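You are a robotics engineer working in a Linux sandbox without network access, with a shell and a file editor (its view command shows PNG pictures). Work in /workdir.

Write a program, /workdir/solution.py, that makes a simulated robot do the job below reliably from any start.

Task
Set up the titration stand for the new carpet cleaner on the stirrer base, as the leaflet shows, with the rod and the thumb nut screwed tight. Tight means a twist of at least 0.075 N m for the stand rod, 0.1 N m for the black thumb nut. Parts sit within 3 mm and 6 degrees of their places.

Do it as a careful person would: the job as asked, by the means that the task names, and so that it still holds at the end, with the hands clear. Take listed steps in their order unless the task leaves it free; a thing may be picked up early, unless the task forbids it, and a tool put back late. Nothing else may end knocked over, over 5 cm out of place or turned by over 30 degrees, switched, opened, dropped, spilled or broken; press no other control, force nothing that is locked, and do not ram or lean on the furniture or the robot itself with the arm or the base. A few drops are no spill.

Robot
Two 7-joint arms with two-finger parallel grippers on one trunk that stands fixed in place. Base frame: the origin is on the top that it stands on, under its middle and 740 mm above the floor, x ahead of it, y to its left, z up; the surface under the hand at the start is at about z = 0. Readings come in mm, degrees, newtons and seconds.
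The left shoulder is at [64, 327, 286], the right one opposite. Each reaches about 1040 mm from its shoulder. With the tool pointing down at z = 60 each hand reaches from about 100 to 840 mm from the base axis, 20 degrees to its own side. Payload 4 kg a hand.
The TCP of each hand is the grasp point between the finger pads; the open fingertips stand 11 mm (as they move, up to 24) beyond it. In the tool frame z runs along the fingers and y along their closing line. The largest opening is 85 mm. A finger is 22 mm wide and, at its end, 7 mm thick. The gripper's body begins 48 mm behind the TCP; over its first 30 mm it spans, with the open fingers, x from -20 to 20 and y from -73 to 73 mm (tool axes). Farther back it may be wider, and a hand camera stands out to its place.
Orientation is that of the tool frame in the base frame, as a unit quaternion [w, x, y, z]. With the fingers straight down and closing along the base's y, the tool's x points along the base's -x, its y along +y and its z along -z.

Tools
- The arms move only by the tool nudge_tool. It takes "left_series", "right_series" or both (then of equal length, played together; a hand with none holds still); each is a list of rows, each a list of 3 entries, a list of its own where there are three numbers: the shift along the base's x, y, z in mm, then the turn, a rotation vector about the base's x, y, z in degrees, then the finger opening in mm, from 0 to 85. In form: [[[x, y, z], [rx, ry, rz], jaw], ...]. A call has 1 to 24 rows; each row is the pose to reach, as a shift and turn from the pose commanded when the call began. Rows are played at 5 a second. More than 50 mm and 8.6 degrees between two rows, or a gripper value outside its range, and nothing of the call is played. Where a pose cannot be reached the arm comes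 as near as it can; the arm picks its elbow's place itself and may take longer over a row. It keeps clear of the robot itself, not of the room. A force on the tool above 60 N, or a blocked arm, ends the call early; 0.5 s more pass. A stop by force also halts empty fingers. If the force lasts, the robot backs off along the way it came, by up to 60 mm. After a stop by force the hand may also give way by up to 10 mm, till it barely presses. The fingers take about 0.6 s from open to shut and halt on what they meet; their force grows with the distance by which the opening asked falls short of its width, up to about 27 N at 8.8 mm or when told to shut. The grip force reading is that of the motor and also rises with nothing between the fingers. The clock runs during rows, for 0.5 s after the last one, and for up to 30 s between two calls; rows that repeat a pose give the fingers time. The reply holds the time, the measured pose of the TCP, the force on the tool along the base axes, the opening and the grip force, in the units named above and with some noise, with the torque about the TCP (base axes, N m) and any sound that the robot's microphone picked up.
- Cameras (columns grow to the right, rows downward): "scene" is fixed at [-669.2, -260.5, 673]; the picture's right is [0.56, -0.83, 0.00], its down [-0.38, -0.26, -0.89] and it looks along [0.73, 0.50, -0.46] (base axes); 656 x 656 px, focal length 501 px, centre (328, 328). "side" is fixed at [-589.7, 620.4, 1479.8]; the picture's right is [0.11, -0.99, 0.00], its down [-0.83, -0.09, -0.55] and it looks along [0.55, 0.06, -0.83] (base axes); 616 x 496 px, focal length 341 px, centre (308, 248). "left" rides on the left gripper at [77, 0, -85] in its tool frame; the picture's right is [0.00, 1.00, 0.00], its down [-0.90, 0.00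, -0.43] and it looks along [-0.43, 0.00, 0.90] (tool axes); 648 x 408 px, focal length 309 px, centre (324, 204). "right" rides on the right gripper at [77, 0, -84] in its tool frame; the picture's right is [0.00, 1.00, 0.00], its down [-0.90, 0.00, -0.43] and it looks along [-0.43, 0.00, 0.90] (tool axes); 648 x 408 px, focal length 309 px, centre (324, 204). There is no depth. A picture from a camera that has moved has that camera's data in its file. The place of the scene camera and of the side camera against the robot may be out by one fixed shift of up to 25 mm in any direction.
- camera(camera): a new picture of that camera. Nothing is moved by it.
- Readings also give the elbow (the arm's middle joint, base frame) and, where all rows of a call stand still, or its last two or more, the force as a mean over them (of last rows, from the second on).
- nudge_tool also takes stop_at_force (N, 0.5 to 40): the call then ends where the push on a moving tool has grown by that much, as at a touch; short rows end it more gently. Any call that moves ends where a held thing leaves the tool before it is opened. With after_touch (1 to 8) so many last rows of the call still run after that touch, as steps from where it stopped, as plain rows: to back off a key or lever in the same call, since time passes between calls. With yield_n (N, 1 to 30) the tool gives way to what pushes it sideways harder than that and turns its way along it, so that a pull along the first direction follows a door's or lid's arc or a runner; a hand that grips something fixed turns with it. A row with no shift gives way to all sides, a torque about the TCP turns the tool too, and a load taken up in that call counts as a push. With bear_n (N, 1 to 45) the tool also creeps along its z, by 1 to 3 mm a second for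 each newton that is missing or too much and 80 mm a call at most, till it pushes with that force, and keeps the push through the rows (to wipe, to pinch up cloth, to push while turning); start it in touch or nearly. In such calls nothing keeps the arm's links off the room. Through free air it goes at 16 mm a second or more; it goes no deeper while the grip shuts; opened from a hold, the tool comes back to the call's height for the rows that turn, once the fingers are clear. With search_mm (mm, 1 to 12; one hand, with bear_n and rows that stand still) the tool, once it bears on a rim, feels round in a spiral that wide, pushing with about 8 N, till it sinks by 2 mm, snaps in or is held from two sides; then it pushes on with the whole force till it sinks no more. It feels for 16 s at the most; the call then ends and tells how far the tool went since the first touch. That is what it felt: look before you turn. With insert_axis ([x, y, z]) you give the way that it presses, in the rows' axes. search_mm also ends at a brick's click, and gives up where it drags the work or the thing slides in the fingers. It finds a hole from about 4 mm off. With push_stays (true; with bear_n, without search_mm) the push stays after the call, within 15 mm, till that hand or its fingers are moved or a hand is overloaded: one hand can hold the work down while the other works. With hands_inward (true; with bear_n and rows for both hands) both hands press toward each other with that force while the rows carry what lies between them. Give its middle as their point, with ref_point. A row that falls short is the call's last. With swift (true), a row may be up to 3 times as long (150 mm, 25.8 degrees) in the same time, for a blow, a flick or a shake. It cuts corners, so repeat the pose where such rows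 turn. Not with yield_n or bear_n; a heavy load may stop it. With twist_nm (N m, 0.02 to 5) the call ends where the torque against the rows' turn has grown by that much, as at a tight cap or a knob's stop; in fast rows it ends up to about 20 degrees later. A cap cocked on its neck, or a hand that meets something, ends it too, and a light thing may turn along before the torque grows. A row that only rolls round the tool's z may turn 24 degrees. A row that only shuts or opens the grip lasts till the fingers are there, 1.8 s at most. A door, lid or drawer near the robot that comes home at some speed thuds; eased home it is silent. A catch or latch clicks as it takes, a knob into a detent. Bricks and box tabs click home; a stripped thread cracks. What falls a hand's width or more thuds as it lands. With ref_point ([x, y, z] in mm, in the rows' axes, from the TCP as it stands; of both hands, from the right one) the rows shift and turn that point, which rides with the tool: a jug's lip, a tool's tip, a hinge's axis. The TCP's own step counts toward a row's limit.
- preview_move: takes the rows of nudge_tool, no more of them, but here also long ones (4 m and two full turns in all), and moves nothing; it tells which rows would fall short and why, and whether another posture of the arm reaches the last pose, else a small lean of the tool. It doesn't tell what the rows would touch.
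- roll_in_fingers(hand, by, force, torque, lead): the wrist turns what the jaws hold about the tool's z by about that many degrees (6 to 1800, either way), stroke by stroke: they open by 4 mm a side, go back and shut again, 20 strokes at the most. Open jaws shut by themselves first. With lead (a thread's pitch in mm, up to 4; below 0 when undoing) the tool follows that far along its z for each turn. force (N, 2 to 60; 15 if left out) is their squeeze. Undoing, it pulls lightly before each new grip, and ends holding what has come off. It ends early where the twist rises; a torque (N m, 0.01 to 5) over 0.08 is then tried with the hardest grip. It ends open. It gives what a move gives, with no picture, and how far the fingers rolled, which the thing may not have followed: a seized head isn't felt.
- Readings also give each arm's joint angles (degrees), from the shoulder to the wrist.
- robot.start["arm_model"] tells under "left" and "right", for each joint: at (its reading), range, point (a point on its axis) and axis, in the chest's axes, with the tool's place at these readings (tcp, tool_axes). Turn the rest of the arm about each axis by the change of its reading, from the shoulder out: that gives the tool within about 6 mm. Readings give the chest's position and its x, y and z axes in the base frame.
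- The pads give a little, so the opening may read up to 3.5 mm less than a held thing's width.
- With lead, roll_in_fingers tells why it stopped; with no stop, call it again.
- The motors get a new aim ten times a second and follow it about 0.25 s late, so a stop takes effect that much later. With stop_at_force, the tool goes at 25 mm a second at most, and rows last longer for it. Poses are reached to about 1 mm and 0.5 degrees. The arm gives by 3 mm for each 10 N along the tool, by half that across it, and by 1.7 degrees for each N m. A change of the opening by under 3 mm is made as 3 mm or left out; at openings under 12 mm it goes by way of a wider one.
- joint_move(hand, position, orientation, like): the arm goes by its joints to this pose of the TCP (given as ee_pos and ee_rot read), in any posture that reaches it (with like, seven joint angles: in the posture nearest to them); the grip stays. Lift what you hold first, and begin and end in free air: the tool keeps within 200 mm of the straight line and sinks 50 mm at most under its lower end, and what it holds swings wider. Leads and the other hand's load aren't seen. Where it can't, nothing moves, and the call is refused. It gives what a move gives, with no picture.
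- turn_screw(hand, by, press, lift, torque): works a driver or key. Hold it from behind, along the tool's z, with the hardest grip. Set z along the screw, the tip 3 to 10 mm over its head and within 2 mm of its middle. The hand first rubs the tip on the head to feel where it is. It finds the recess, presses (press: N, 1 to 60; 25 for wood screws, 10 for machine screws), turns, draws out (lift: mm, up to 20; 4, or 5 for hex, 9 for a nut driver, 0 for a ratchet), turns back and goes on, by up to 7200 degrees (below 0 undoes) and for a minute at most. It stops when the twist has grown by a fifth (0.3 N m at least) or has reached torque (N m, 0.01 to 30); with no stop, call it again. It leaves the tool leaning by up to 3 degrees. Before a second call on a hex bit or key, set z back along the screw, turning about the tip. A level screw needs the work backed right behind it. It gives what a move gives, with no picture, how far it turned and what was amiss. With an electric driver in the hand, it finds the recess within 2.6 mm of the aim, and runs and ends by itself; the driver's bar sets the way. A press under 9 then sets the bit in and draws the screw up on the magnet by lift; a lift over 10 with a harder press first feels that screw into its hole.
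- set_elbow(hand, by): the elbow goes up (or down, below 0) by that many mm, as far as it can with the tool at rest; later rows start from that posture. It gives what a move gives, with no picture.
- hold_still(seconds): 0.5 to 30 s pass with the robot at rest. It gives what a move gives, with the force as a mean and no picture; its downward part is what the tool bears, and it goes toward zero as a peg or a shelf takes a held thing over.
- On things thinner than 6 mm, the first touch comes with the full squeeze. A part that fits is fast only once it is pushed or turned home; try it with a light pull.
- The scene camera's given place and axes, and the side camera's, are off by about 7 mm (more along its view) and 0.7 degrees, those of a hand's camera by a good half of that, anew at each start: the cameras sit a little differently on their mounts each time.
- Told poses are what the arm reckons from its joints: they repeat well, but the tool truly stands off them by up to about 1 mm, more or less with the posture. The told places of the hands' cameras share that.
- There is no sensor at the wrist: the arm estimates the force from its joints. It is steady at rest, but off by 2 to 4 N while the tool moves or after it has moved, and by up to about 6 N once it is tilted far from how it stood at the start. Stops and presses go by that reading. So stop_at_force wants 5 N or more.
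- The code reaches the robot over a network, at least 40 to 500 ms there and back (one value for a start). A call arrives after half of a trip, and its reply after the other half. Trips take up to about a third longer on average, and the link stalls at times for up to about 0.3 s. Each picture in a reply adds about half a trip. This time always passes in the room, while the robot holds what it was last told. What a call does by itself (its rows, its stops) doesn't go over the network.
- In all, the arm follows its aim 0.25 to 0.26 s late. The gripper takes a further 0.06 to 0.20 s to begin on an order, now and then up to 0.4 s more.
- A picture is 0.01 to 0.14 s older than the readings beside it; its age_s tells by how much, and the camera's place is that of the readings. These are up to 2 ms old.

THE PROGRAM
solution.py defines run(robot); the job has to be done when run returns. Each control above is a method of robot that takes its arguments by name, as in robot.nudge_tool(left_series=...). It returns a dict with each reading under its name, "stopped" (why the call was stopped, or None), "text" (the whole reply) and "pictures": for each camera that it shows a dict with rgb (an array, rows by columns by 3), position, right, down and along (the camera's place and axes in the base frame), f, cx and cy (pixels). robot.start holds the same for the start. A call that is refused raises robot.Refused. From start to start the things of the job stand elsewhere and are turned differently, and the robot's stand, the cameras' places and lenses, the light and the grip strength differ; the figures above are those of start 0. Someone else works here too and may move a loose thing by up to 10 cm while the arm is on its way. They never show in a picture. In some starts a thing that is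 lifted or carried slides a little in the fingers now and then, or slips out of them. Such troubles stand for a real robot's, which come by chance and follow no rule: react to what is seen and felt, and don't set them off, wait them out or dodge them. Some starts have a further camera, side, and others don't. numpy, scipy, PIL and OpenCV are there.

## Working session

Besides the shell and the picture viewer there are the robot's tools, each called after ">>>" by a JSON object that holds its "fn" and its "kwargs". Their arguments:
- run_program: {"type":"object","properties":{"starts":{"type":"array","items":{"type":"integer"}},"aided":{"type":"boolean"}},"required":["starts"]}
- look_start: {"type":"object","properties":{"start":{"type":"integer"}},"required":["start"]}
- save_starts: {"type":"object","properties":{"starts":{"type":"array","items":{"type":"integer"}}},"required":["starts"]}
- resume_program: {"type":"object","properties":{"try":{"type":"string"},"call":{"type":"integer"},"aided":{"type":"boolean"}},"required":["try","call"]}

Start 0 reads:
time_s: 0.0
left_ee_pos: [386.0, 250.4, 343.1]
left_ee_rot: [0.0, -0.001, 1.0, 0.0]
left_ft_force: [0.0, 0.0, 0.0]
left_ft_torque: [0.0, 0.0, 0.0]
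left_opening: 85.2
left_grasp_force: 0.0
left_joint angles: [126.4, -33.0, 75.4, 97.8, 31.8, 91.3, 127.1]
left_elbow: [201.0, 504.0, 642.0]
right_ee_pos: [452.1, -84.1, 310.4]
right_ee_rot: [0.0, -0.001, 1.0, 0.0]
right_ft_force: [0.0, 0.0, 0.0]
right_ft_torque: [0.0, 0.0, 0.0]
right_opening: 85.2
right_grasp_force: 0.0
right_joint angles: [17.1, 23.2, -22.8, 78.6, 8.9, 80.0, 140.3]
right_elbow: [217.9, -287.0, 674.1]
chest position: [-0.0, 0.2, 285.9]
chest axes: [[1.0, 0.0, 0.0], [0.0, 1.0, 0.0], [0.0, 0.0, 1.0]]
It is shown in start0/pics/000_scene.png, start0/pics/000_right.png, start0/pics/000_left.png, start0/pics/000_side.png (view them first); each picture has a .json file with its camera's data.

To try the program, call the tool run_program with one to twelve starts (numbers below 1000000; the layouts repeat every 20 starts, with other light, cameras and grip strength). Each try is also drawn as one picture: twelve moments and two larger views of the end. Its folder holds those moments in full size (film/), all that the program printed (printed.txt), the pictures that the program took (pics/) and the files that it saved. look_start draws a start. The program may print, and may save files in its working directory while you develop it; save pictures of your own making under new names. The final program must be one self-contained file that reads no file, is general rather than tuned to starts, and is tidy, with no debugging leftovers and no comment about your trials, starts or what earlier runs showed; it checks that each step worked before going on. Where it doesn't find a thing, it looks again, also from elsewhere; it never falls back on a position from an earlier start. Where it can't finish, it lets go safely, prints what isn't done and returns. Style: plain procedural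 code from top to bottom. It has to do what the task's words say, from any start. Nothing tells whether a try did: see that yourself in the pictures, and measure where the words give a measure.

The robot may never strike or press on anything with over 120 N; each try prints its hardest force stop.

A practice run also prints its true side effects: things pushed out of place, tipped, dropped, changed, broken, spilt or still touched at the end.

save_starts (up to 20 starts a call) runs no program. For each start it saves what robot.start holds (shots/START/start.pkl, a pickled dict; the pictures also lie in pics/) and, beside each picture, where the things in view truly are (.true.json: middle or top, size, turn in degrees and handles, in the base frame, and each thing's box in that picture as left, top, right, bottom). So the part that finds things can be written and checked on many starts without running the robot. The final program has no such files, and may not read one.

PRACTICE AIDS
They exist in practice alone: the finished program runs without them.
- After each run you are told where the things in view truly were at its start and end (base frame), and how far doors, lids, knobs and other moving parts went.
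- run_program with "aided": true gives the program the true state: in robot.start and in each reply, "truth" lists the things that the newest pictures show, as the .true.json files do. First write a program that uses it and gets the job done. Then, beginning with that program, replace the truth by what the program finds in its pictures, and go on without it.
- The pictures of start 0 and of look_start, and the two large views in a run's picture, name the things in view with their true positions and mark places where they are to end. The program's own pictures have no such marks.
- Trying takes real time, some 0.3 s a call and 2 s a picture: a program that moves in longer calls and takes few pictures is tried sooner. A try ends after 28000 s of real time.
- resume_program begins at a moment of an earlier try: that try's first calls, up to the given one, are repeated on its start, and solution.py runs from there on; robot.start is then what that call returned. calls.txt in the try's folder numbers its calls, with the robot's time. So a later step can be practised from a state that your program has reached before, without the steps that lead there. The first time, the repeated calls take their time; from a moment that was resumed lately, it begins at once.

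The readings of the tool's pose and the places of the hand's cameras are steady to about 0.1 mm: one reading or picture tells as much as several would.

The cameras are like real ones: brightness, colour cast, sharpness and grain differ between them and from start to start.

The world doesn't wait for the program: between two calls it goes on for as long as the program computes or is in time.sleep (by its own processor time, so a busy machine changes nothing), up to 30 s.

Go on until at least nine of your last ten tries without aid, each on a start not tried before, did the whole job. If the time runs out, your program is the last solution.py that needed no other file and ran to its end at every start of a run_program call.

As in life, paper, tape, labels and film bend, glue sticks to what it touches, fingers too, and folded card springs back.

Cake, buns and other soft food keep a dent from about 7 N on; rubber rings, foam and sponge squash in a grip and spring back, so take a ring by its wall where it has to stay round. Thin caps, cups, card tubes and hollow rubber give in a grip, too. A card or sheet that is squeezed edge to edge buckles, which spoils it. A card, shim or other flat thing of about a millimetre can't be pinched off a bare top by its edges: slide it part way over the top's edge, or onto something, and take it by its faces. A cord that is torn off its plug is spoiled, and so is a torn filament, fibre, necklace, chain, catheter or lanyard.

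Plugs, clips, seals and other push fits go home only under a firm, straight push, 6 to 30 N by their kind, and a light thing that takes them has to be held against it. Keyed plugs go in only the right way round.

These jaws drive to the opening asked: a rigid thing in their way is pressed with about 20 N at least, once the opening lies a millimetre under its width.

```bash
cd /workdir; ls -laR . | head -50; cat start0/pics/*.json; nproc; free -g; python3 -V
```

```text
.:
total 16
drwxr-xr-x  4 agent agent 4096 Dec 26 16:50 .
drwxr-xr-x 22 root  root  4096 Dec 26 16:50 ..
drwxr-xr-x  2 agent agent 4096 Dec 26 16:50 pics
drwxr-xr-x  3 agent agent 4096 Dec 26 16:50 start0

./pics:
total 8
drwxr-xr-x 2 agent agent 4096 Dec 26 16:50 .
drwxr-xr-x 4 agent agent 4096 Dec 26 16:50 ..

./start0:
total 12
drwxr-xr-x 3 agent agent 4096 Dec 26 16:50 .
drwxr-xr-x 4 agent agent 4096 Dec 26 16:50 ..
drwxr-xr-x 2 agent agent 4096 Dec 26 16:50 pics

./start0/pics:
total 1792
drwxr-xr-x 2 agent agent   4096 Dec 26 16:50 .
drwxr-xr-x 3 agent agent   4096 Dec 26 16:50 ..
-rw-r--r-- 1 agent agent    188 Jan  1  1970 000_left.json
-rw-r--r-- 1 agent agent 346955 Jan  1  1970 000_left.png
-rw-r--r-- 1 agent agent    192 Jan  1  1970 000_right.json
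-rw-r--r-- 1 agent agent 432393 Jan  1  1970 000_right.png
-rw-r--r-- 1 agent agent    196 Jan  1  1970 000_scene.json
-rw-r--r-- 1 agent agent 591705 Jan  1  1970 000_scene.png
-rw-r--r-- 1 agent agent    195 Jan  1  1970 000_side.json
-rw-r--r-- 1 agent agent 432763 Jan  1  1970 000_side.png
{"position": [309.8, 251.0, 428.0], "right": [-0.0027, 1.0, 0.0017], "down": [0.9028, 0.0017, 0.43], "along": [0.43, 0.0028, -0.9028], "f": 308.9, "cx": 324.0, "cy": 204.0, "age_s": 0.055}{"position": [374.3, -84.4, 395.0], "right": [-0.0027, 1.0, 0.0023], "down": [0.9025, 0.0015, 0.4306], "along": [0.4306, 0.0032, -0.9025], "f": 308.9, "cx": 324.0, "cy": 204.0, "age_s": 0.052}{"position": [-669.2, -260.5, 673.0], "right": [0.5611, -0.8278, 0.0], "down": [-0.3839, -0.2602, -0.886], "along": [0.7334, 0.4971, -0.4638], "f": 500.9, "cx": 328.0, "cy": 328.0, "age_s": 0.119}{"position": [-589.7, 620.4, 1479.8], "right": [0.113, -0.9936, 0.0], "down": [-0.8279, -0.0942, -0.5529], "along": [0.5493, 0.0625, -0.8333], "f": 340.8, "cx": 308.0, "cy": 248.0, "age_s": 0.08}2
               total        used        free      shared  buff/cache   available
Mem:               3           0           3           0           0           3
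Swap:              0           0           0
Python 3.13.15
```

View /workdir/start0/pics/000_scene.png

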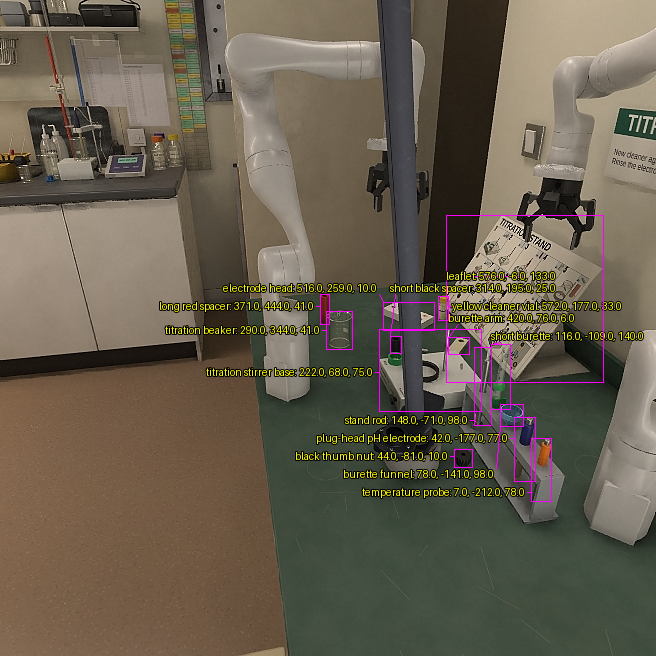

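View /workdir/start0/pics/000_right.png

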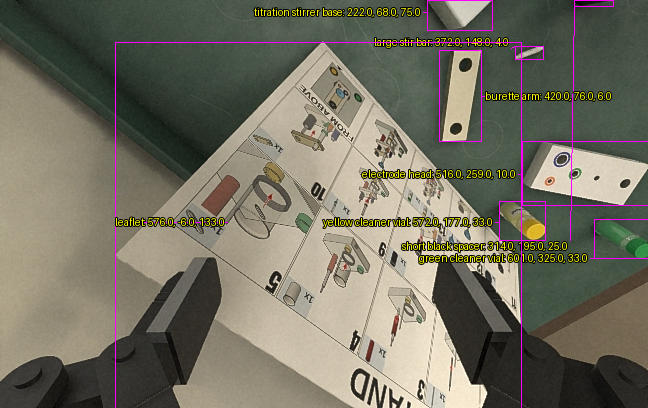

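View /workdir/start0/pics/000_left.png

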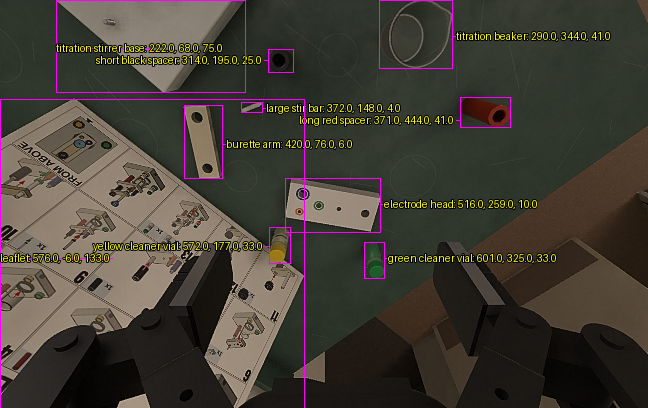

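View /workdir/start0/pics/000_side.png

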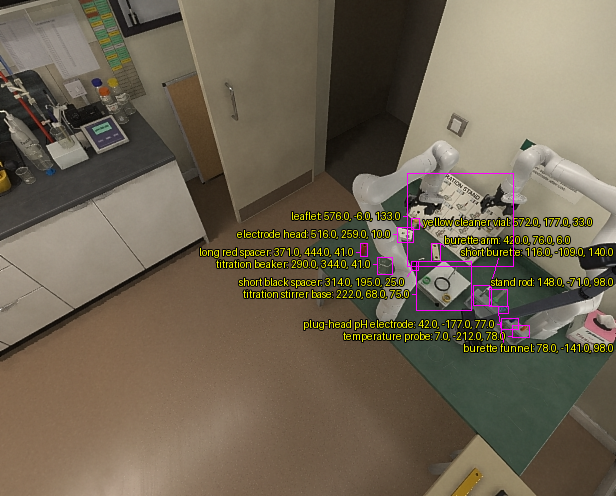

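>>> {"fn": "save_starts", "kwargs": {"starts": [0,1,2,3,4,5,6,7,8,9,10,11,12,13,14,15,16,17,18,19]}}

```text
shots/0: start.pkl, pics/000_scene.true.json, pics/000_right.true.json, pics/000_left.true.json, pics/000_side.true.json
shots/1: start.pkl, pics/000_scene.true.json, pics/000_right.true.json, pics/000_left.true.json, pics/000_side.true.json
shots/2: start.pkl, pics/000_scene.true.json, pics/000_right.true.json, pics/000_left.true.json, pics/000_side.true.json
shots/3: start.pkl, pics/000_scene.true.json, pics/000_right.true.json, pics/000_left.true.json, pics/000_side.true.json
shots/4: start.pkl, pics/000_scene.true.json, pics/000_right.true.json, pics/000_left.true.json, pics/000_side.true.json
shots/5: start.pkl, pics/000_scene.true.json, pics/000_right.true.json, pics/000_left.true.json, pics/000_side.true.json
shots/6: start.pkl, pics/000_scene.true.json, pics/000_right.true.json, pics/000_left.true.json, pics/000_side.true.json
shots/7: start.pkl, pics/000_scene.true.json, pics/000_right.true.json, pics/000_left.true.json, pics/000_side.true.json
shots/8: start.pkl, pics/000_scene.true.json, pics/000_right.true.json, pics/000_left.true.json, pics/000_side.true.json
shots/9: start.pkl, pics/000_scene.true.json, pics/000_right.true.json, pics/000_left.true.json, pics/000_side.true.json
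shots/10: start.pkl, pics/000_scene.true.json, pics/000_right.true.json, pics/000_left.true.json, pics/000_side.true.json
shots/11: start.pkl, pics/000_scene.true.json, pics/000_right.true.json, pics/000_left.true.json, pics/000_side.true.json
shots/12: start.pkl, pics/000_scene.true.json, pics/000_right.true.json, pics/000_left.true.json, pics/000_side.true.json
shots/13: start.pkl, pics/000_scene.true.json, pics/000_right.true.json, pics/000_left.true.json, pics/000_side.true.json
shots/14: start.pkl, pics/000_scene.true.json, pics/000_right.true.json, pics/000_left.true.json, pics/000_side.true.json
shots/15: start.pkl, pics/000_scene.true.json, pics/000_right.true.json, pics/000_left.true.json, pics/000_side.true.json
shots/16: start.pkl, pics/000_scene.true.json, pics/000_right.true.json, pics/000_left.true.json, pics/000_side.true.json
shots/17: start.pkl, pics/000_scene.true.json, pics/000_right.true.json, pics/000_left.true.json, pics/000_side.true.json
shots/18: start.pkl, pics/000_scene.true.json, pics/000_right.true.json, pics/000_left.true.json, pics/000_side.true.json
shots/19: start.pkl, pics/000_scene.true.json, pics/000_right.true.json, pics/000_left.true.json, pics/000_side.true.json
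```

```bash
cd /workdir; ls shots/0 shots/0/pics; cat shots/0/pics/000_scene.true.json; echo; cat shots/0/pics/000_left.true.json; echo; python3 -c "
import pickle
s=pickle.load(open('shots/0/start.pkl','rb'))
for k,v in s.items():
    if k=='pictures':
        for c,p in v.items(): print(c,{a:(b if a!='rgb' else b.shape) for a,b in p.items()})
    else: print(k,':',v)
"; pip list 2>/dev/null
```

```text
shots/0:
pics
start.pkl

shots/0/pics:
000_left.json
000_left.png
000_left.true.json
000_right.json
000_right.png
000_right.true.json
000_scene.json
000_scene.png
000_scene.true.json
000_side.json
000_side.png
000_side.true.json
{"time_s": 0.0, "things": [{"name": "titration beaker", "centre": [290.0, 344.0, 41.0], "size": [61.0, 60.0, 81.0], "yaw": 122.0, "tilt": 0, "foot_top_z": [0.0, 81.0], "box": [326, 311, 352, 349]}, {"name": "large stir bar", "centre": [372.0, 148.0, 4.0], "size": [29.0, 8.0, 8.0], "yaw": 110.0, "tilt": 0, "foot_top_z": [0.0, 8.0]}, {"name": "long red spacer", "centre": [371.0, 444.0, 41.0], "size": [24.0, 24.0, 81.0], "yaw": 64.0, "tilt": 0, "foot_top_z": [0.0, 81.0], "box": [320, 294, 329, 324]}, {"name": "short black spacer", "centre": [314.0, 195.0, 25.0], "size": [24.0, 24.0, 49.0], "yaw": 165.0, "tilt": 0, "foot_top_z": [0.0, 49.0], "box": [390, 336, 401, 353]}, {"name": "electrode head", "centre": [516.0, 259.0, 10.0], "size": [58.0, 135.0, 20.0], "yaw": -11.0, "tilt": 0, "foot_top_z": [0.0, 20.0], "box": [383, 302, 434, 330]}, {"name": "plug-head pH electrode", "centre": [42.0, -177.0, 77.0], "size": [18.0, 18.0, 134.0], "yaw": -135.0, "tilt": 0, "foot_top_z": [10.0, 144.0], "box": [514, 417, 535, 481]}, {"name": "temperature probe", "centre": [7.0, -212.0, 78.0], "size": [14.0, 14.0, 128.0], "yaw": -135.0, "tilt": 0, "foot_top_z": [14.0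, 142.0], "box": [531, 438, 551, 501]}, {"name": "short burette", "centre": [116.0, -109.0, 140.0], "size": [20.0, 29.0, 164.0], "yaw": -135.0, "tilt": 0, "foot_top_z": [58.0, 222.0], "box": [491, 344, 510, 409]}, {"name": "burette arm", "centre": [420.0, 76.0, 6.0], "size": [30.0, 102.0, 12.0], "yaw": -88.0, "tilt": 0, "foot_top_z": [0.0, 12.0], "box": [448, 337, 469, 354]}, {"name": "burette funnel", "centre": [78.0, -141.0, 98.0], "size": [36.0, 36.0, 48.0], "yaw": -135.0, "tilt": 0, "foot_top_z": [74.0, 122.0], "box": [500, 404, 523, 426]}, {"name": "green cleaner vial", "centre": [601.0, 325.0, 33.0], "size": [25.0, 25.0, 66.0], "yaw": 134.0, "tilt": 0, "foot_top_z": [0.0, 66.0]}, {"name": "yellow cleaner vial", "centre": [572.0, 177.0, 33.0], "size": [25.0, 25.0, 66.0], "yaw": -90.0, "tilt": 0, "foot_top_z": [0.0, 66.0], "box": [438, 296, 448, 320]}, {"name": "stand rod", "centre": [148.0, -71.0, 98.0], "size": [12.0, 12.0, 183.0], "yaw": -135.0, "tilt": 0, "foot_top_z": [6.0, 189.0], "box": [474, 347, 491, 425]}, {"name": "black thumb nut", "centre": [44.0, -81.0, 10.0], "size": [30.0, 30.0, 20.0], "yaw": 110.0, "tilt": 0, "foot_top_z": [0.0, 20.0], "box": [454, 449, 472, 467]}, {"name": "leaflet", "centre": [576.0, -6.0, 133.0], "size": [420.0, 193.0, 265.0], "yaw": -135.0, "tilt": 0, "foot_top_z": [0.0, 265.0], "box": [446, 215, 603, 382]}, {"name": "titration stirrer base", "centre": [222.0, 68.0, 75.0], "size": [160.0, 203.0, 150.0], "yaw": -135.0, "tilt": 0, "foot_top_z": [0.0, 151.0], "box": [379, 329, 481, 411]}]}
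{"time_s": 0.0, "things": [{"name": "titration beaker", "centre": [290.0, 344.0, 41.0], "size": [61.0, 60.0, 81.0], "yaw": 122.0, "tilt": 0, "foot_top_z": [0.0, 81.0], "box": [379, 0, 452, 68]}, {"name": "large stir bar", "centre": [372.0, 148.0, 4.0], "size": [29.0, 8.0, 8.0], "yaw": 110.0, "tilt": 0, "foot_top_z": [0.0, 8.0], "box": [241, 102, 262, 112]}, {"name": "long red spacer", "centre": [371.0, 444.0, 41.0], "size": [24.0, 24.0, 81.0], "yaw": 64.0, "tilt": 0, "foot_top_z": [0.0, 81.0], "box": [460, 97, 510, 127]}, {"name": "short black spacer", "centre": [314.0, 195.0, 25.0], "size": [24.0, 24.0, 49.0], "yaw": 165.0, "tilt": 0, "foot_top_z": [0.0, 49.0], "box": [268, 49, 293, 72]}, {"name": "electrode head", "centre": [516.0, 259.0, 10.0], "size": [58.0, 135.0, 20.0], "yaw": -11.0, "tilt": 0, "foot_top_z": [0.0, 20.0], "box": [285, 178, 380, 232]}, {"name": "plug-head pH electrode", "centre": [42.0, -177.0, 77.0], "size": [18.0, 18.0, 134.0], "yaw": -135.0, "tilt": 0, "foot_top_z": [10.0, 144.0]}, {"name": "temperature probe", "centre": [7.0, -212.0, 78.0], "size": [14.0, 14.0, 128.0], "yaw": -135.0, "tilt": 0, "foot_top_z": [14.0, 142.0]}, {"name": "short burette", "centre": [116.0, -109.0, 140.0], "size": [20.0, 29.0, 164.0], "yaw": -135.0, "tilt": 0, "foot_top_z": [58.0, 222.0]}, {"name": "burette arm", "centre": [420.0, 76.0, 6.0], "size": [30.0, 102.0, 12.0], "yaw": -88.0, "tilt": 0, "foot_top_z": [0.0, 12.0], "box": [184, 105, 222, 178]}, {"name": "burette funnel", "centre": [78.0, -141.0, 98.0], "size": [36.0, 36.0, 48.0], "yaw": -135.0, "tilt": 0, "foot_top_z": [74.0, 122.0]}, {"name": "green cleaner vial", "centre": [601.0, 325.0, 33.0], "size": [25.0, 25.0, 66.0], "yaw": 134.0, "tilt": 0, "foot_top_z": [0.0, 66.0], "box": [364, 242, 384, 278]}, {"name":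 "yellow cleaner vial", "centre": [572.0, 177.0, 33.0], "size": [25.0, 25.0, 66.0], "yaw": -90.0, "tilt": 0, "foot_top_z": [0.0, 66.0], "box": [269, 227, 290, 263]}, {"name": "stand rod", "centre": [148.0, -71.0, 98.0], "size": [12.0, 12.0, 183.0], "yaw": -135.0, "tilt": 0, "foot_top_z": [6.0, 189.0]}, {"name": "black thumb nut", "centre": [44.0, -81.0, 10.0], "size": [30.0, 30.0, 20.0], "yaw": 110.0, "tilt": 0, "foot_top_z": [0.0, 20.0]}, {"name": "leaflet", "centre": [576.0, -6.0, 133.0], "size": [420.0, 193.0, 265.0], "yaw": -135.0, "tilt": 0, "foot_top_z": [0.0, 265.0], "box": [0, 99, 304, 408]}, {"name": "titration stirrer base", "centre": [222.0, 68.0, 75.0], "size": [160.0, 203.0, 150.0], "yaw": -135.0, "tilt": 0, "foot_top_z": [0.0, 151.0], "box": [56, 0, 245, 92]}]}
stopped : None
text : time_s: 0.0
left_ee_pos: [386.0, 250.4, 343.1]
left_ee_rot: [0.0, -0.001, 1.0, 0.0]
left_ft_force: [0.0, 0.0, 0.0]
left_ft_torque: [0.0, 0.0, 0.0]
left_opening: 85.2
left_grasp_force: 0.0
left_joint angles: [126.4, -33.0, 75.4, 97.8, 31.8, 91.3, 127.1]
left_elbow: [201.0, 504.0, 642.0]
right_ee_pos: [452.1, -84.1, 310.4]
right_ee_rot: [0.0, -0.001, 1.0, 0.0]
right_ft_force: [0.0, 0.0, 0.0]
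right_ft_torque: [0.0, 0.0, 0.0]
right_opening: 85.2
right_grasp_force: 0.0
right_joint angles: [17.1, 23.2, -22.8, 78.6, 8.9, 80.0, 140.3]
right_elbow: [217.9, -287.0, 674.1]
chest position: [-0.0, 0.2, 285.9]
chest axes: [[1.0, 0.0, 0.0], [0.0, 1.0, 0.0], [0.0, 0.0, 1.0]]
time_s : 0.0
left_ee_pos : [386.0, 250.4, 343.1]
left_ee_rot : [0.0, -0.001, 1.0, 0.0]
left_ft_force : [0.0, 0.0, 0.0]
left_ft_torque : [0.0, 0.0, 0.0]
left_opening : 85.2
left_grasp_force : 0.0
left_joint angles : [126.4, -33.0, 75.4, 97.8, 31.8, 91.3, 127.1]
left_elbow : [201.0, 504.0, 642.0]
right_ee_pos : [452.1, -84.1, 310.4]
right_ee_rot : [0.0, -0.001, 1.0, 0.0]
right_ft_force : [0.0, 0.0, 0.0]
right_ft_torque : [0.0, 0.0, 0.0]
right_opening : 85.2
right_grasp_force : 0.0
right_joint angles : [17.1, 23.2, -22.8, 78.6, 8.9, 80.0, 140.3]
right_elbow : [217.9, -287.0, 674.1]
chest position : [-0.0, 0.2, 285.9]
chest axes : [[1.0, 0.0, 0.0], [0.0, 1.0, 0.0], [0.0, 0.0, 1.0]]
scene {'position': array([-669.2, -260.5,  673. ]), 'right': array([ 0.5611, -0.8278,  0.    ]), 'down': array([-0.3839, -0.2602, -0.886 ]), 'along': array([ 0.7334,  0.4971, -0.4638]), 'f': 500.9, 'cx': 328.0, 'cy': 328.0, 'age_s': 0.119, 'rgb': (656, 656, 3)}
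right {'position': array([374.3, -84.4, 395. ]), 'right': array([-0.0027,  1.    ,  0.0023]), 'down': array([0.9025, 0.0015, 0.4306]), 'along': array([ 0.4306,  0.0032, -0.9025]), 'f': 308.9, 'cx': 324.0, 'cy': 204.0, 'age_s': 0.052, 'rgb': (408, 648, 3)}
left {'position': array([309.8, 251. , 428. ]), 'right': array([-0.0027,  1.    ,  0.0017]), 'down': array([0.9028, 0.0017, 0.43  ]), 'along': array([ 0.43  ,  0.0028, -0.9028]), 'f': 308.9, 'cx': 324.0, 'cy': 204.0, 'age_s': 0.055, 'rgb': (408, 648, 3)}
side {'position': array([-589.7,  620.4, 1479.8]), 'right': array([ 0.113 , -0.9936,  0.    ]), 'down': array([-0.8279, -0.0942, -0.5529]), 'along': array([ 0.5493,  0.0625, -0.8333]), 'f': 340.8, 'cx': 308.0, 'cy': 248.0, 'age_s': 0.08, 'rgb': (496, 616, 3)}
arm_model : {'left': {'at': [126.37, -32.97, 75.38, 97.76, 31.78, 91.31, 127.08], 'range': [[-175.0, 175.0], [-126.0, 126.0], [-175.0, 175.0], [2.0, 145.0], [-175.0, 175.0], [-117.0, 117.0], [-175.0, 175.0]], 'point': [[60.0, 330.0, -128.3], [64.3, 326.8, 0.0], [137.4, 415.2, 176.5], [200.9, 504.2, 356.4], [322.4, 334.9, 364.5], [386.2, 250.4, 367.0], [386.1, 250.3, 199.5]], 'axis': [[0.0, 0.0, -1.0], [0.8052, -0.593, 0.0], [0.3227, 0.4382, 0.839], [0.6847, 0.5039, -0.5266], [0.604, -0.7967, 0.0229], [0.7969, 0.6041, 0.0], [0.0, 0.0, -1.0]], 'slides': [False, False, False, False, False, False, False], 'tcp': [386.1, 250.3, 57.5], 'tool_axes': [[-1.0, -0.0014, 0.0], [-0.0014, 1.0, 0.0], [0.0, 0.0, -1.0]]}, 'right': {'at': [17.13, 23.19, -22.76, 78.56, 8.89, 79.96, 140.32], 'range': [[-175.0, 175.0], [-126.0, 126.0], [-175.0, 175.0], [2.0, 145.0], [-175.0, 175.0], [-117.0, 117.0], [-175.0, 175.0]], 'point': [[60.0, -330.0, -128.3], [61.6, -335.1, 0.0], [142.6, -316.8, 193.4], [217.9, -287.5, 387.8], [371.7, -151.2, 352.6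], [451.8, -84.3, 334.2], [451.8, -84.0, 166.8]], 'axis': [[0.0, 0.0, 1.0], [-0.2946, 0.9556, 0.0], [-0.3762, -0.116, -0.9192], [-0.6115, 0.7764, 0.1523], [-0.7569, -0.6301, 0.1734], [-0.6398, 0.7686, 0.0002], [-0.0006, -0.0008, 1.0]], 'slides': [False, False, False, False, False, False, False], 'tcp': [451.9, -83.9, 24.7], 'tool_axes': [[-1.0, -0.0016, -0.0006], [-0.0016, 1.0, 0.0008], [0.0006, 0.0008, -1.0]]}}
```

```bash
cd /workdir; python3 -c "
import numpy, scipy, cv2, PIL; print(numpy.__version__, scipy.__version__, cv2.__version__, PIL.__version__)"; python3 -c "import matplotlib" ; python3 -c "import torch"; python3 -c "import sklearn"; which gcc g++ cc; python3 - <<'E'
import json,glob,pickle
for s in range(20):
    T={}
    for f in glob.glob(f'shots/{s}/pics/*.true.json'):
        for t in json.load(open(f))['things']: T[t['name']]=t
    st=pickle.load(open(f'shots/{s}/start.pkl','rb'))
    print('---',s,list(st['pictures']),st['left_ee_pos'],st['right_ee_pos'],st['chest position'], st['left_ee_rot'])
    for n,t in sorted(T.items()): print('   ',n,t['centre'],t['size'],t['yaw'],t['tilt'],t['foot_top_z'])
E
```

```text
2.3.5 1.16.1 4.12.0 12.3.0
--- 0 ['scene', 'right', 'left', 'side'] [386.0, 250.4, 343.1] [452.1, -84.1, 310.4] [-0.0, 0.2, 285.9] [0.0, -0.001, 1.0, 0.0]
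    black thumb nut [44.0, -81.0, 10.0] [30.0, 30.0, 20.0] 110.0 0 [0.0, 20.0]
    burette arm [420.0, 76.0, 6.0] [30.0, 102.0, 12.0] -88.0 0 [0.0, 12.0]
    burette funnel [78.0, -141.0, 98.0] [36.0, 36.0, 48.0] -135.0 0 [74.0, 122.0]
    electrode head [516.0, 259.0, 10.0] [58.0, 135.0, 20.0] -11.0 0 [0.0, 20.0]
    green cleaner vial [601.0, 325.0, 33.0] [25.0, 25.0, 66.0] 134.0 0 [0.0, 66.0]
    large stir bar [372.0, 148.0, 4.0] [29.0, 8.0, 8.0] 110.0 0 [0.0, 8.0]
    leaflet [576.0, -6.0, 133.0] [420.0, 193.0, 265.0] -135.0 0 [0.0, 265.0]
    long red spacer [371.0, 444.0, 41.0] [24.0, 24.0, 81.0] 64.0 0 [0.0, 81.0]
    plug-head pH electrode [42.0, -177.0, 77.0] [18.0, 18.0, 134.0] -135.0 0 [10.0, 144.0]
    short black spacer [314.0, 195.0, 25.0] [24.0, 24.0, 49.0] 165.0 0 [0.0, 49.0]
    short burette [116.0, -109.0, 140.0] [20.0, 29.0, 164.0] -135.0 0 [58.0, 222.0]
    stand rod [148.0, -71.0, 98.0] [12.0, 12.0, 183.0] -135.0 0 [6.0, 189.0]
    temperature probe [7.0, -212.0, 78.0] [14.0, 14.0, 128.0] -135.0 0 [14.0, 142.0]
    titration beaker [290.0, 344.0, 41.0] [61.0, 60.0, 81.0] 122.0 0 [0.0, 81.0]
    titration stirrer base [222.0, 68.0, 75.0] [160.0, 203.0, 150.0] -135.0 0 [0.0, 151.0]
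    yellow cleaner vial [572.0, 177.0, 33.0] [25.0, 25.0, 66.0] -90.0 0 [0.0, 66.0]
--- 1 ['scene', 'right', 'left', 'side'] [459.4, 23.3, 377.6] [367.6, -276.0, 332.3] [-0.0, -0.2, 285.9] [0.0, 0.0, 1.0, 0.0]
    black thumb nut [433.0, -396.0, 10.0] [30.0, 30.0, 20.0] 83.0 0 [0.0, 20.0]
    burette arm [479.0, -135.0, 6.0] [30.0, 102.0, 12.0] 0.0 0 [0.0, 12.0]
    burette funnel [355.0, -395.0, 98.0] [36.0, 36.0, 48.0] -90.0 0 [74.0, 122.0]
    electrode head [366.0, 100.0, 10.0] [58.0, 135.0, 20.0] -100.0 0 [0.0, 20.0]
    green cleaner vial [349.0, 383.0, 33.0] [25.0, 25.0, 66.0] 58.0 0 [0.0, 66.0]
    large stir bar [428.0, -28.0, 4.0] [29.0, 8.0, 8.0] -89.0 0 [0.0, 8.0]
    leaflet [618.0, -4.0, 133.0] [420.0, 193.0, 265.0] -89.0 0 [0.0, 265.0]
    long red spacer [351.0, 208.0, 41.0] [24.0, 24.0, 81.0] 2.0 0 [0.0, 81.0]
    plug-head pH electrode [355.0, -445.0, 77.0] [18.0, 18.0, 134.0] -90.0 0 [10.0, 144.0]
    short black spacer [178.0, 370.0, 25.0] [24.0, 24.0, 49.0] 97.0 0 [0.0, 49.0]
    short burette [359.0, -345.0, 140.0] [20.0, 29.0, 164.0] -90.0 0 [58.0, 222.0]
    stand rod [355.0, -295.0, 98.0] [12.0, 12.0, 183.0] -90.0 0 [6.0, 189.0]
    temperature probe [355.0, -495.0, 78.0] [14.0, 14.0, 128.0] -90.0 0 [14.0, 142.0]
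    titration beaker [462.0, 296.0, 41.0] [61.0, 60.0, 81.0] -43.0 0 [0.0, 81.0]
    titration stirrer base [308.0, -145.0, 75.0] [160.0, 203.0, 150.0] -90.0 0 [0.0, 151.0]
    yellow cleaner vial [285.0, 176.0, 33.0] [25.0, 25.0, 66.0] -52.0 0 [0.0, 66.0]
--- 2 ['scene', 'right', 'left', 'side'] [368.9, 74.2, 326.9] [434.0, -328.0, 271.8] [-0.0, -0.1, 285.7] [0.001, 0.0, 1.0, 0.0]
    black thumb nut [220.0, -259.0, 10.0] [30.0, 30.0, 20.0] 174.0 0 [0.0, 20.0]
    burette arm [442.0, 61.0, 6.0] [30.0, 102.0, 12.0] -159.0 0 [0.0, 12.0]
    burette funnel [355.0, -345.0, 98.0] [36.0, 36.0, 48.0] -90.0 0 [74.0, 122.0]
    electrode head [143.0, 167.0, 10.0] [58.0, 135.0, 20.0] 117.0 0 [0.0, 20.0]
    green cleaner vial [373.0, 264.0, 33.0] [25.0, 25.0, 66.0] 178.0 0 [0.0, 66.0]
    large stir bar [305.0, 44.0, 4.0] [29.0, 8.0, 8.0] -113.0 0 [0.0, 8.0]
    leaflet [616.0, 75.0, 133.0] [420.0, 193.0, 265.0] -90.0 0 [0.0, 265.0]
    long red spacer [151.0, 350.0, 41.0] [24.0, 24.0, 81.0] -112.0 0 [0.0, 81.0]
    plug-head pH electrode [355.0, -395.0, 77.0] [18.0, 18.0, 134.0] -90.0 0 [10.0, 144.0]
    short black spacer [487.0, 271.0, 25.0] [24.0, 24.0, 49.0] 32.0 0 [0.0, 49.0]
    short burette [359.0, -295.0, 140.0] [20.0, 29.0, 164.0] -90.0 0 [58.0, 222.0]
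    stand rod [355.0, -245.0, 98.0] [12.0, 12.0, 183.0] -90.0 0 [6.0, 189.0]
    temperature probe [355.0, -445.0, 78.0] [14.0, 14.0, 128.0] -90.0 0 [14.0, 142.0]
    titration beaker [365.0, 334.0, 41.0] [61.0, 60.0, 81.0] 12.0 0 [0.0, 81.0]
    titration stirrer base [308.0, -95.0, 75.0] [160.0, 203.0, 150.0] -90.0 0 [0.0, 151.0]
    yellow cleaner vial [355.0, 405.0, 33.0] [25.0, 25.0, 66.0] 38.0 0 [0.0, 66.0]
--- 3 ['scene', 'right', 'left', 'side'] [459.5, -13.4, 377.6] [437.4, -537.1, 377.2] [0.1, -0.0, 285.7] [0.0, 0.0, 1.0, 0.0]
    black thumb nut [268.0, -417.0, 10.0] [30.0, 30.0, 20.0] -120.0 0 [0.0, 20.0]
    burette arm [376.0, 8.0, 6.0] [30.0, 102.0, 12.0] 80.0 0 [0.0, 12.0]
    burette funnel [355.0, -395.0, 98.0] [36.0, 36.0, 48.0] -90.0 0 [74.0, 122.0]
    electrode head [341.0, 166.0, 10.0] [58.0, 135.0, 20.0] -69.0 0 [0.0, 20.0]
    green cleaner vial [555.0, 332.0, 33.0] [25.0, 25.0, 66.0] 135.0 0 [0.0, 66.0]
    leaflet [616.0, 25.0, 133.0] [420.0, 193.0, 265.0] -90.0 0 [0.0, 265.0]
    long red spacer [151.0, -18.0, 41.0] [24.0, 24.0, 81.0] 149.0 0 [0.0, 81.0]
    plug-head pH electrode [355.0, -445.0, 77.0] [18.0, 18.0, 134.0] -90.0 0 [10.0, 144.0]
    short black spacer [221.0, 67.0, 25.0] [24.0, 24.0, 49.0] -95.0 0 [0.0, 49.0]
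    short burette [359.0, -345.0, 140.0] [20.0, 29.0, 164.0] -90.0 0 [58.0, 222.0]
    stand rod [355.0, -295.0, 98.0] [12.0, 12.0, 183.0] -90.0 0 [6.0, 189.0]
    temperature probe [355.0, -495.0, 78.0] [14.0, 14.0, 128.0] -90.0 0 [14.0, 142.0]
    tissue box [615.0, -685.0, 85.0] [115.0, 115.0, 169.0] -78.0 0 [0.0, 169.0]
    titration beaker [190.0, 270.0, 41.0] [61.0, 60.0, 81.0] -31.0 0 [0.0, 81.0]
    titration stirrer base [308.0, -145.0, 75.0] [160.0, 203.0, 150.0] -90.0 0 [0.0, 151.0]
    yellow cleaner vial [373.0, 264.0, 33.0] [25.0, 25.0, 66.0] -115.0 0 [0.0, 66.0]
--- 4 ['scene', 'right', 'left', 'side'] [415.7, 350.4, 295.7] [375.9, 7.7, 309.2] [-0.2, -0.1, 285.8] [0.0, -0.001, 1.0, -0.001]
    black thumb nut [355.0, -13.0, 10.0] [30.0, 30.0, 20.0] 61.0 0 [0.0, 20.0]
    burette arm [230.0, 402.0, 6.0] [30.0, 102.0, 12.0] 21.0 0 [0.0, 12.0]
    burette funnel [78.0, -141.0, 98.0] [36.0, 36.0, 48.0] -135.0 0 [74.0, 122.0]
    electrode head [476.0, 165.0, 10.0] [58.0, 135.0, 20.0] -50.0 0 [0.0, 20.0]
    green cleaner vial [464.0, 410.0, 33.0] [25.0, 25.0, 66.0] 59.0 0 [0.0, 66.0]
    large stir bar [283.0, 248.0, 4.0] [29.0, 8.0, 8.0] -7.0 0 [0.0, 8.0]
    leaflet [559.0, -29.0, 133.0] [420.0, 193.0, 265.0] -135.0 0 [0.0, 265.0]
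    long red spacer [112.0, 239.0, 41.0] [24.0, 24.0, 81.0] 73.0 0 [0.0, 81.0]
    plug-head pH electrode [42.0, -177.0, 77.0] [18.0, 18.0, 134.0] -135.0 0 [10.0, 144.0]
    short black spacer [401.0, 505.0, 25.0] [24.0, 24.0, 49.0] 59.0 0 [0.0, 49.0]
    short burette [116.0, -109.0, 140.0] [20.0, 29.0, 164.0] -135.0 0 [58.0, 222.0]
    stand rod [149.0, -71.0, 98.0] [12.0, 12.0, 183.0] -135.0 0 [6.0, 189.0]
    temperature probe [7.0, -212.0, 78.0] [14.0, 14.0, 128.0] -135.0 0 [14.0, 142.0]
    titration beaker [516.0, 360.0, 41.0] [61.0, 60.0, 81.0] -72.0 0 [0.0, 81.0]
    titration stirrer base [222.0, 68.0, 75.0] [160.0, 203.0, 150.0] -135.0 0 [0.0, 151.0]
    yellow cleaner vial [311.0, 190.0, 33.0] [25.0, 25.0, 66.0] -48.0 0 [0.0, 66.0]
--- 5 ['scene', 'right', 'left', 'side'] [414.2, 606.4, 334.8] [374.8, 33.7, 312.0] [0.2, 0.0, 285.8] [0.0, -0.001, 1.0, 0.0]
    black thumb nut [205.0, 247.0, 10.0] [30.0, 30.0, 20.0] 176.0 0 [0.0, 20.0]
    burette arm [370.0, 18.0, 6.0] [30.0, 102.0, 12.0] -146.0 0 [0.0, 12.0]
    burette funnel [219.0, 0.0, 98.0] [36.0, 36.0, 48.0] -135.0 0 [74.0, 122.0]
    electrode head [664.0, 470.0, 10.0] [58.0, 135.0, 20.0] 159.0 0 [0.0, 20.0]
    green cleaner vial [252.0, 428.0, 33.0] [25.0, 25.0, 66.0] 156.0 0 [0.0, 66.0]
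    large stir bar [627.0, 311.0, 4.0] [29.0, 8.0, 8.0] 52.0 0 [0.0, 8.0]
    leaflet [700.0, 113.0, 133.0] [420.0, 193.0, 265.0] -135.0 0 [0.0, 265.0]
    long red spacer [521.0, 170.0, 41.0] [24.0, 24.0, 81.0] 73.0 0 [0.0, 81.0]
    plug-head pH electrode [184.0, -35.0, 77.0] [18.0, 18.0, 134.0] -135.0 0 [10.0, 144.0]
    short black spacer [437.0, 574.0, 25.0] [24.0, 24.0, 49.0] 67.0 0 [0.0, 49.0]
    short burette [258.0, 32.0, 140.0] [20.0, 29.0, 164.0] -135.0 0 [58.0, 222.0]
    stand rod [290.0, 71.0, 98.0] [12.0, 12.0, 183.0] -135.0 0 [6.0, 189.0]
    temperature probe [149.0, -71.0, 78.0] [14.0, 14.0, 128.0] -135.0 0 [14.0, 142.0]
    titration beaker [458.0, 469.0, 41.0] [61.0, 60.0, 81.0] -128.0 0 [0.0, 81.0]
    titration stirrer base [363.0, 210.0, 75.0] [160.0, 203.0, 150.0] -135.0 0 [0.0, 151.0]
    yellow cleaner vial [563.0, 356.0, 33.0] [25.0, 25.0, 66.0] -151.0 0 [0.0, 66.0]
--- 6 ['scene', 'right', 'left', 'side'] [422.5, 622.9, 303.1] [374.9, 27.3, 285.7] [0.1, 0.2, 286.0] [0.001, -0.001, 1.0, 0.0]
    black thumb nut [493.0, 116.0, 10.0] [30.0, 30.0, 20.0] 6.0 0 [0.0, 20.0]
    burette arm [483.0, 279.0, 6.0] [30.0, 102.0, 12.0] -116.0 0 [0.0, 12.0]
    burette funnel [219.0, 0.0, 98.0] [36.0, 36.0, 48.0] -135.0 0 [74.0, 122.0]
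    electrode head [580.0, 329.0, 10.0] [58.0, 135.0, 20.0] 58.0 0 [0.0, 20.0]
    green cleaner vial [688.0, 347.0, 33.0] [25.0, 25.0, 66.0] 78.0 0 [0.0, 66.0]
    large stir bar [582.0, 454.0, 4.0] [29.0, 8.0, 8.0] -69.0 0 [0.0, 8.0]
    leaflet [700.0, 113.0, 133.0] [420.0, 193.0, 265.0] -135.0 0 [0.0, 265.0]
    long red spacer [484.0, 510.0, 41.0] [24.0, 24.0, 81.0] -90.0 0 [0.0, 81.0]
    plug-head pH electrode [184.0, -35.0, 77.0] [18.0, 18.0, 134.0] -135.0 0 [10.0, 144.0]
    short black spacer [668.0, 640.0, 25.0] [24.0, 24.0, 49.0] 72.0 0 [0.0, 49.0]
    short burette [258.0, 32.0, 140.0] [20.0, 29.0, 164.0] -135.0 0 [58.0, 222.0]
    stand rod [290.0, 71.0, 98.0] [12.0, 12.0, 183.0] -135.0 0 [6.0, 189.0]
    temperature probe [149.0, -71.0, 78.0] [14.0, 14.0, 128.0] -135.0 0 [14.0, 142.0]
    titration beaker [348.0, 436.0, 41.0] [61.0, 60.0, 81.0] 48.0 0 [0.0, 81.0]
    titration stirrer base [363.0, 210.0, 75.0] [160.0, 203.0, 150.0] -135.0 0 [0.0, 151.0]
    yellow cleaner vial [710.0, 504.0, 33.0] [25.0, 25.0, 66.0] -37.0 0 [0.0, 66.0]
--- 7 ['scene', 'right', 'left', 'side'] [420.5, 345.1, 349.9] [375.4, -22.0, 353.2] [0.1, 0.1, 285.7] [0.001, -0.002, 1.0, 0.001]
    black thumb nut [381.0, 33.0, 10.0] [30.0, 30.0, 20.0] -86.0 0 [0.0, 20.0]
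    burette arm [378.0, 428.0, 6.0] [30.0, 102.0, 12.0] 57.0 0 [0.0, 12.0]
    burette funnel [219.0, 0.0, 98.0] [36.0, 36.0, 48.0] -135.0 0 [74.0, 122.0]
    electrode head [532.0, 317.0, 10.0] [58.0, 135.0, 20.0] -179.0 0 [0.0, 20.0]
    green cleaner vial [622.0, 395.0, 33.0] [25.0, 25.0, 66.0] 44.0 0 [0.0, 66.0]
    leaflet [700.0, 113.0, 133.0] [420.0, 193.0, 265.0] -135.0 0 [0.0, 265.0]
    long red spacer [562.0, 180.0, 41.0] [24.0, 24.0, 81.0] -38.0 0 [0.0, 81.0]
    plug-head pH electrode [184.0, -35.0, 77.0] [18.0, 18.0, 134.0] -135.0 0 [10.0, 144.0]
    short black spacer [708.0, 388.0, 25.0] [24.0, 24.0, 49.0] -166.0 0 [0.0, 49.0]
    short burette [258.0, 32.0, 140.0] [20.0, 29.0, 164.0] -135.0 0 [58.0, 222.0]
    stand rod [290.0, 71.0, 98.0] [12.0, 12.0, 183.0] -135.0 0 [6.0, 189.0]
    temperature probe [149.0, -71.0, 78.0] [14.0, 14.0, 128.0] -135.0 0 [14.0, 142.0]
    titration beaker [795.0, 418.0, 41.0] [61.0, 60.0, 81.0] -164.0 0 [0.0, 81.0]
    titration stirrer base [363.0, 210.0, 75.0] [160.0, 203.0, 150.0] -135.0 0 [0.0, 151.0]
    yellow cleaner vial [611.0, 462.0, 33.0] [25.0, 25.0, 66.0] -119.0 0 [0.0, 66.0]
--- 8 ['scene', 'right', 'left', 'side'] [466.5, 279.2, 293.9] [446.1, -110.2, 296.4] [-0.0, 0.0, 285.9] [0.001, 0.003, 1.0, 0.002]
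    black thumb nut [374.0, 18.0, 10.0] [30.0, 30.0, 20.0] 152.0 0 [0.0, 20.0]
    burette arm [420.0, 472.0, 6.0] [30.0, 102.0, 12.0] -111.0 0 [0.0, 12.0]
    burette funnel [78.0, -141.0, 98.0] [36.0, 36.0, 48.0] -135.0 0 [74.0, 122.0]
    electrode head [494.0, 176.0, 10.0] [58.0, 135.0, 20.0] -159.0 0 [0.0, 20.0]
    green cleaner vial [597.0, 200.0, 33.0] [25.0, 25.0, 66.0] -1.0 0 [0.0, 66.0]
    leaflet [545.0, -42.0, 133.0] [420.0, 193.0, 265.0] -136.0 0 [0.0, 265.0]Traceback (most recent call last):
  File "<string>", line 1, in <module>
    import matplotlib
ModuleNotFoundError: No module named 'matplotlib'
Traceback (most recent call last):
  File "<string>", line 1, in <module>
    import torch
ModuleNotFoundError: No module named 'torch'
Traceback (most recent call last):
  File "<string>", line 1, in <module>
    import sklearn
ModuleNotFoundError: No module named 'sklearn'
which: no gcc in (/usr/local/sbin:/usr/local/bin:/usr/sbin:/usr/bin:/sbin:/bin)
which: no g++ in (/usr/local/sbin:/usr/local/bin:/usr/sbin:/usr/bin:/sbin:/bin)
which: no cc in (/usr/local/sbin:/usr/local/bin:/usr/sbin:/usr/bin:/sbin:/bin)
Traceback (most recent call last):
  File "<stdin>", line 8, in <module>
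KeyError: 'size'
```

```bash
cd /workdir; mkdir -p dev; cat > dev/truth.py <<'E'
import json,glob,pickle
def truth(s):
    T={}
    for f in glob.glob(f'/workdir/shots/{s}/pics/*.true.json'):
        for t in json.load(open(f))['things']:
            if 'centre' in t or t['name'] not in T: T[t['name']]=t
    return T
def start(s): return pickle.load(open(f'/workdir/shots/{s}/start.pkl','rb'))
E
python3 - <<'E'
import sys; sys.path.insert(0,'dev')
from truth import *
import collections
sizes=collections.defaultdict(set)
for s in range(20):
    T=truth(s); st=start(s)
    for n,t in T.items():
        sizes[n].add(str(t.get('size')))
        if 'size' not in t: print(s,t)
    g=lambda n:(T[n]['centre'][:2],T[n]['yaw']) if n in T and 'yaw' in T[n] else None
    print(s,len(st['pictures']),'base',g('titration stirrer base'),'leaf',g('leaflet'),'rod',g('stand rod'))
for n,v in sizes.items(): print(n,v)
E
```

```text
0 4 base ([222.0, 68.0], -135.0) leaf ([576.0, -6.0], -135.0) rod ([148.0, -71.0], -135.0)
1 4 base ([308.0, -145.0], -90.0) leaf ([618.0, -4.0], -89.0) rod ([355.0, -295.0], -90.0)
2 4 base ([308.0, -95.0], -90.0) leaf ([616.0, 75.0], -90.0) rod ([355.0, -245.0], -90.0)
3 4 base ([308.0, -145.0], -90.0) leaf ([616.0, 25.0], -90.0) rod ([355.0, -295.0], -90.0)
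4 4 base ([222.0, 68.0], -135.0) leaf ([559.0, -29.0], -135.0) rod ([149.0, -71.0], -135.0)
5 4 base ([363.0, 210.0], -135.0) leaf ([700.0, 113.0], -135.0) rod ([290.0, 71.0], -135.0)
6 4 base ([363.0, 210.0], -135.0) leaf ([700.0, 113.0], -135.0) rod ([290.0, 71.0], -135.0)
7 4 base ([363.0, 210.0], -135.0) leaf ([700.0, 113.0], -135.0) rod ([290.0, 71.0], -135.0)
8 {'name': 'light switch rocker', 'centre': [838.0, 82.0, 453.0], 'handles': [[838.0, 81.0, 433.0]], 'moves': 'turns', 'axis': [-0.71, -0.71, 0.0], 'pivot': [839.0, 81.0, 453.0], 'now': 7.0, 'shut_open': [-7.0, 7.0]}
8 4 base ([222.0, 68.0], -135.0) leaf ([545.0, -42.0], -136.0) rod ([149.0, -71.0], -135.0)
9 4 base ([363.0, 210.0], -135.0) leaf ([753.0, 171.0], -134.0) rod ([290.0, 71.0], -135.0)
10 {'name': 'light switch rocker', 'centre': [735.0, 350.0, 453.0], 'handles': [[735.0, 350.0, 433.0]], 'moves': 'turns', 'axis': [0.0, -1.0, 0.0], 'pivot': [736.0, 350.0, 453.0], 'now': 7.0, 'shut_open': [-7.0, 7.0]}
10 4 base ([308.0, -95.0], -90.0) leaf ([615.0, 78.0], -89.0) rod ([355.0, -245.0], -90.0)
11 4 base ([363.0, 210.0], -135.0) leaf ([698.0, 123.0], -136.0) rod ([290.0, 71.0], -135.0)
12 4 base ([363.0, 210.0], -135.0) leaf ([656.0, 114.0], -139.0) rod ([290.0, 71.0], -135.0)
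13 4 base ([308.0, -95.0], -90.0) leaf ([572.0, 18.0], -89.0) rod ([355.0, -245.0], -90.0)
14 4 base ([363.0, 210.0], -135.0) leaf ([616.0, 108.0], -137.0) rod ([290.0, 71.0], -135.0)
15 {'name': 'light switch rocker', 'centre': [838.0, 82.0, 453.0], 'handles': [[838.0, 81.0, 433.0]], 'moves': 'turns', 'axis': [-0.71, -0.71, 0.0], 'pivot': [839.0, 81.0, 453.0], 'now': 7.0, 'shut_open': [-7.0, 7.0]}
15 4 base ([222.0, 68.0], -135.0) leaf ([548.0, -30.0], -137.0) rod ([148.0, -71.0], -135.0)
16 4 base ([222.0, 68.0], -135.0) leaf ([559.0, -29.0], -135.0) rod ([149.0, -71.0], -135.0)
17 4 base ([222.0, 68.0], -135.0) leaf ([597.0, 3.0], -135.0) rod ([148.0, -71.0], -135.0)
18 4 base ([222.0, 68.0], -135.0) leaf ([534.0, -50.0], -134.0) rod ([148.0, -71.0], -135.0)
19 4 base ([363.0, 210.0], -135.0) leaf ([649.0, 64.0], -134.0) rod ([290.0, 71.0], -135.0)
titration beaker {'[61.0, 60.0, 81.0]'}
large stir bar {'[29.0, 8.0, 8.0]'}
long red spacer {'[24.0, 24.0, 81.0]'}
short black spacer {'[24.0, 24.0, 49.0]'}
electrode head {'[58.0, 135.0, 20.0]'}
plug-head pH electrode {'[18.0, 18.0, 134.0]'}
temperature probe {'[14.0, 14.0, 128.0]'}
short burette {'[20.0, 29.0, 164.0]'}
burette arm {'[30.0, 102.0, 12.0]'}
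burette funnel {'[36.0, 36.0, 48.0]'}
green cleaner vial {'[25.0, 25.0, 66.0]'}
yellow cleaner vial {'[25.0, 25.0, 66.0]'}
stand rod {'[12.0, 12.0, 183.0]'}
black thumb nut {'[30.0, 30.0, 20.0]'}
leaflet {'[420.0, 193.0, 265.0]'}
titration stirrer base {'[160.0, 203.0, 150.0]'}
tissue box {'[115.0, 115.0, 169.0]'}
light switch rocker {'None'}
```

```bash
cd /workdir; python3 - <<'E'
from PIL import Image
W=Image.new('RGB',(4*492,3*492))
for i,s in enumerate([1,2,3,5,8,9,10,11,12,13,14,15]):
    W.paste(Image.open(f'shots/{s}/pics/000_scene.png').resize((492,492)),((i%4)*492,(i//4)*492))
W.save('dev/m.png')
E
```

```text
(no output)
```

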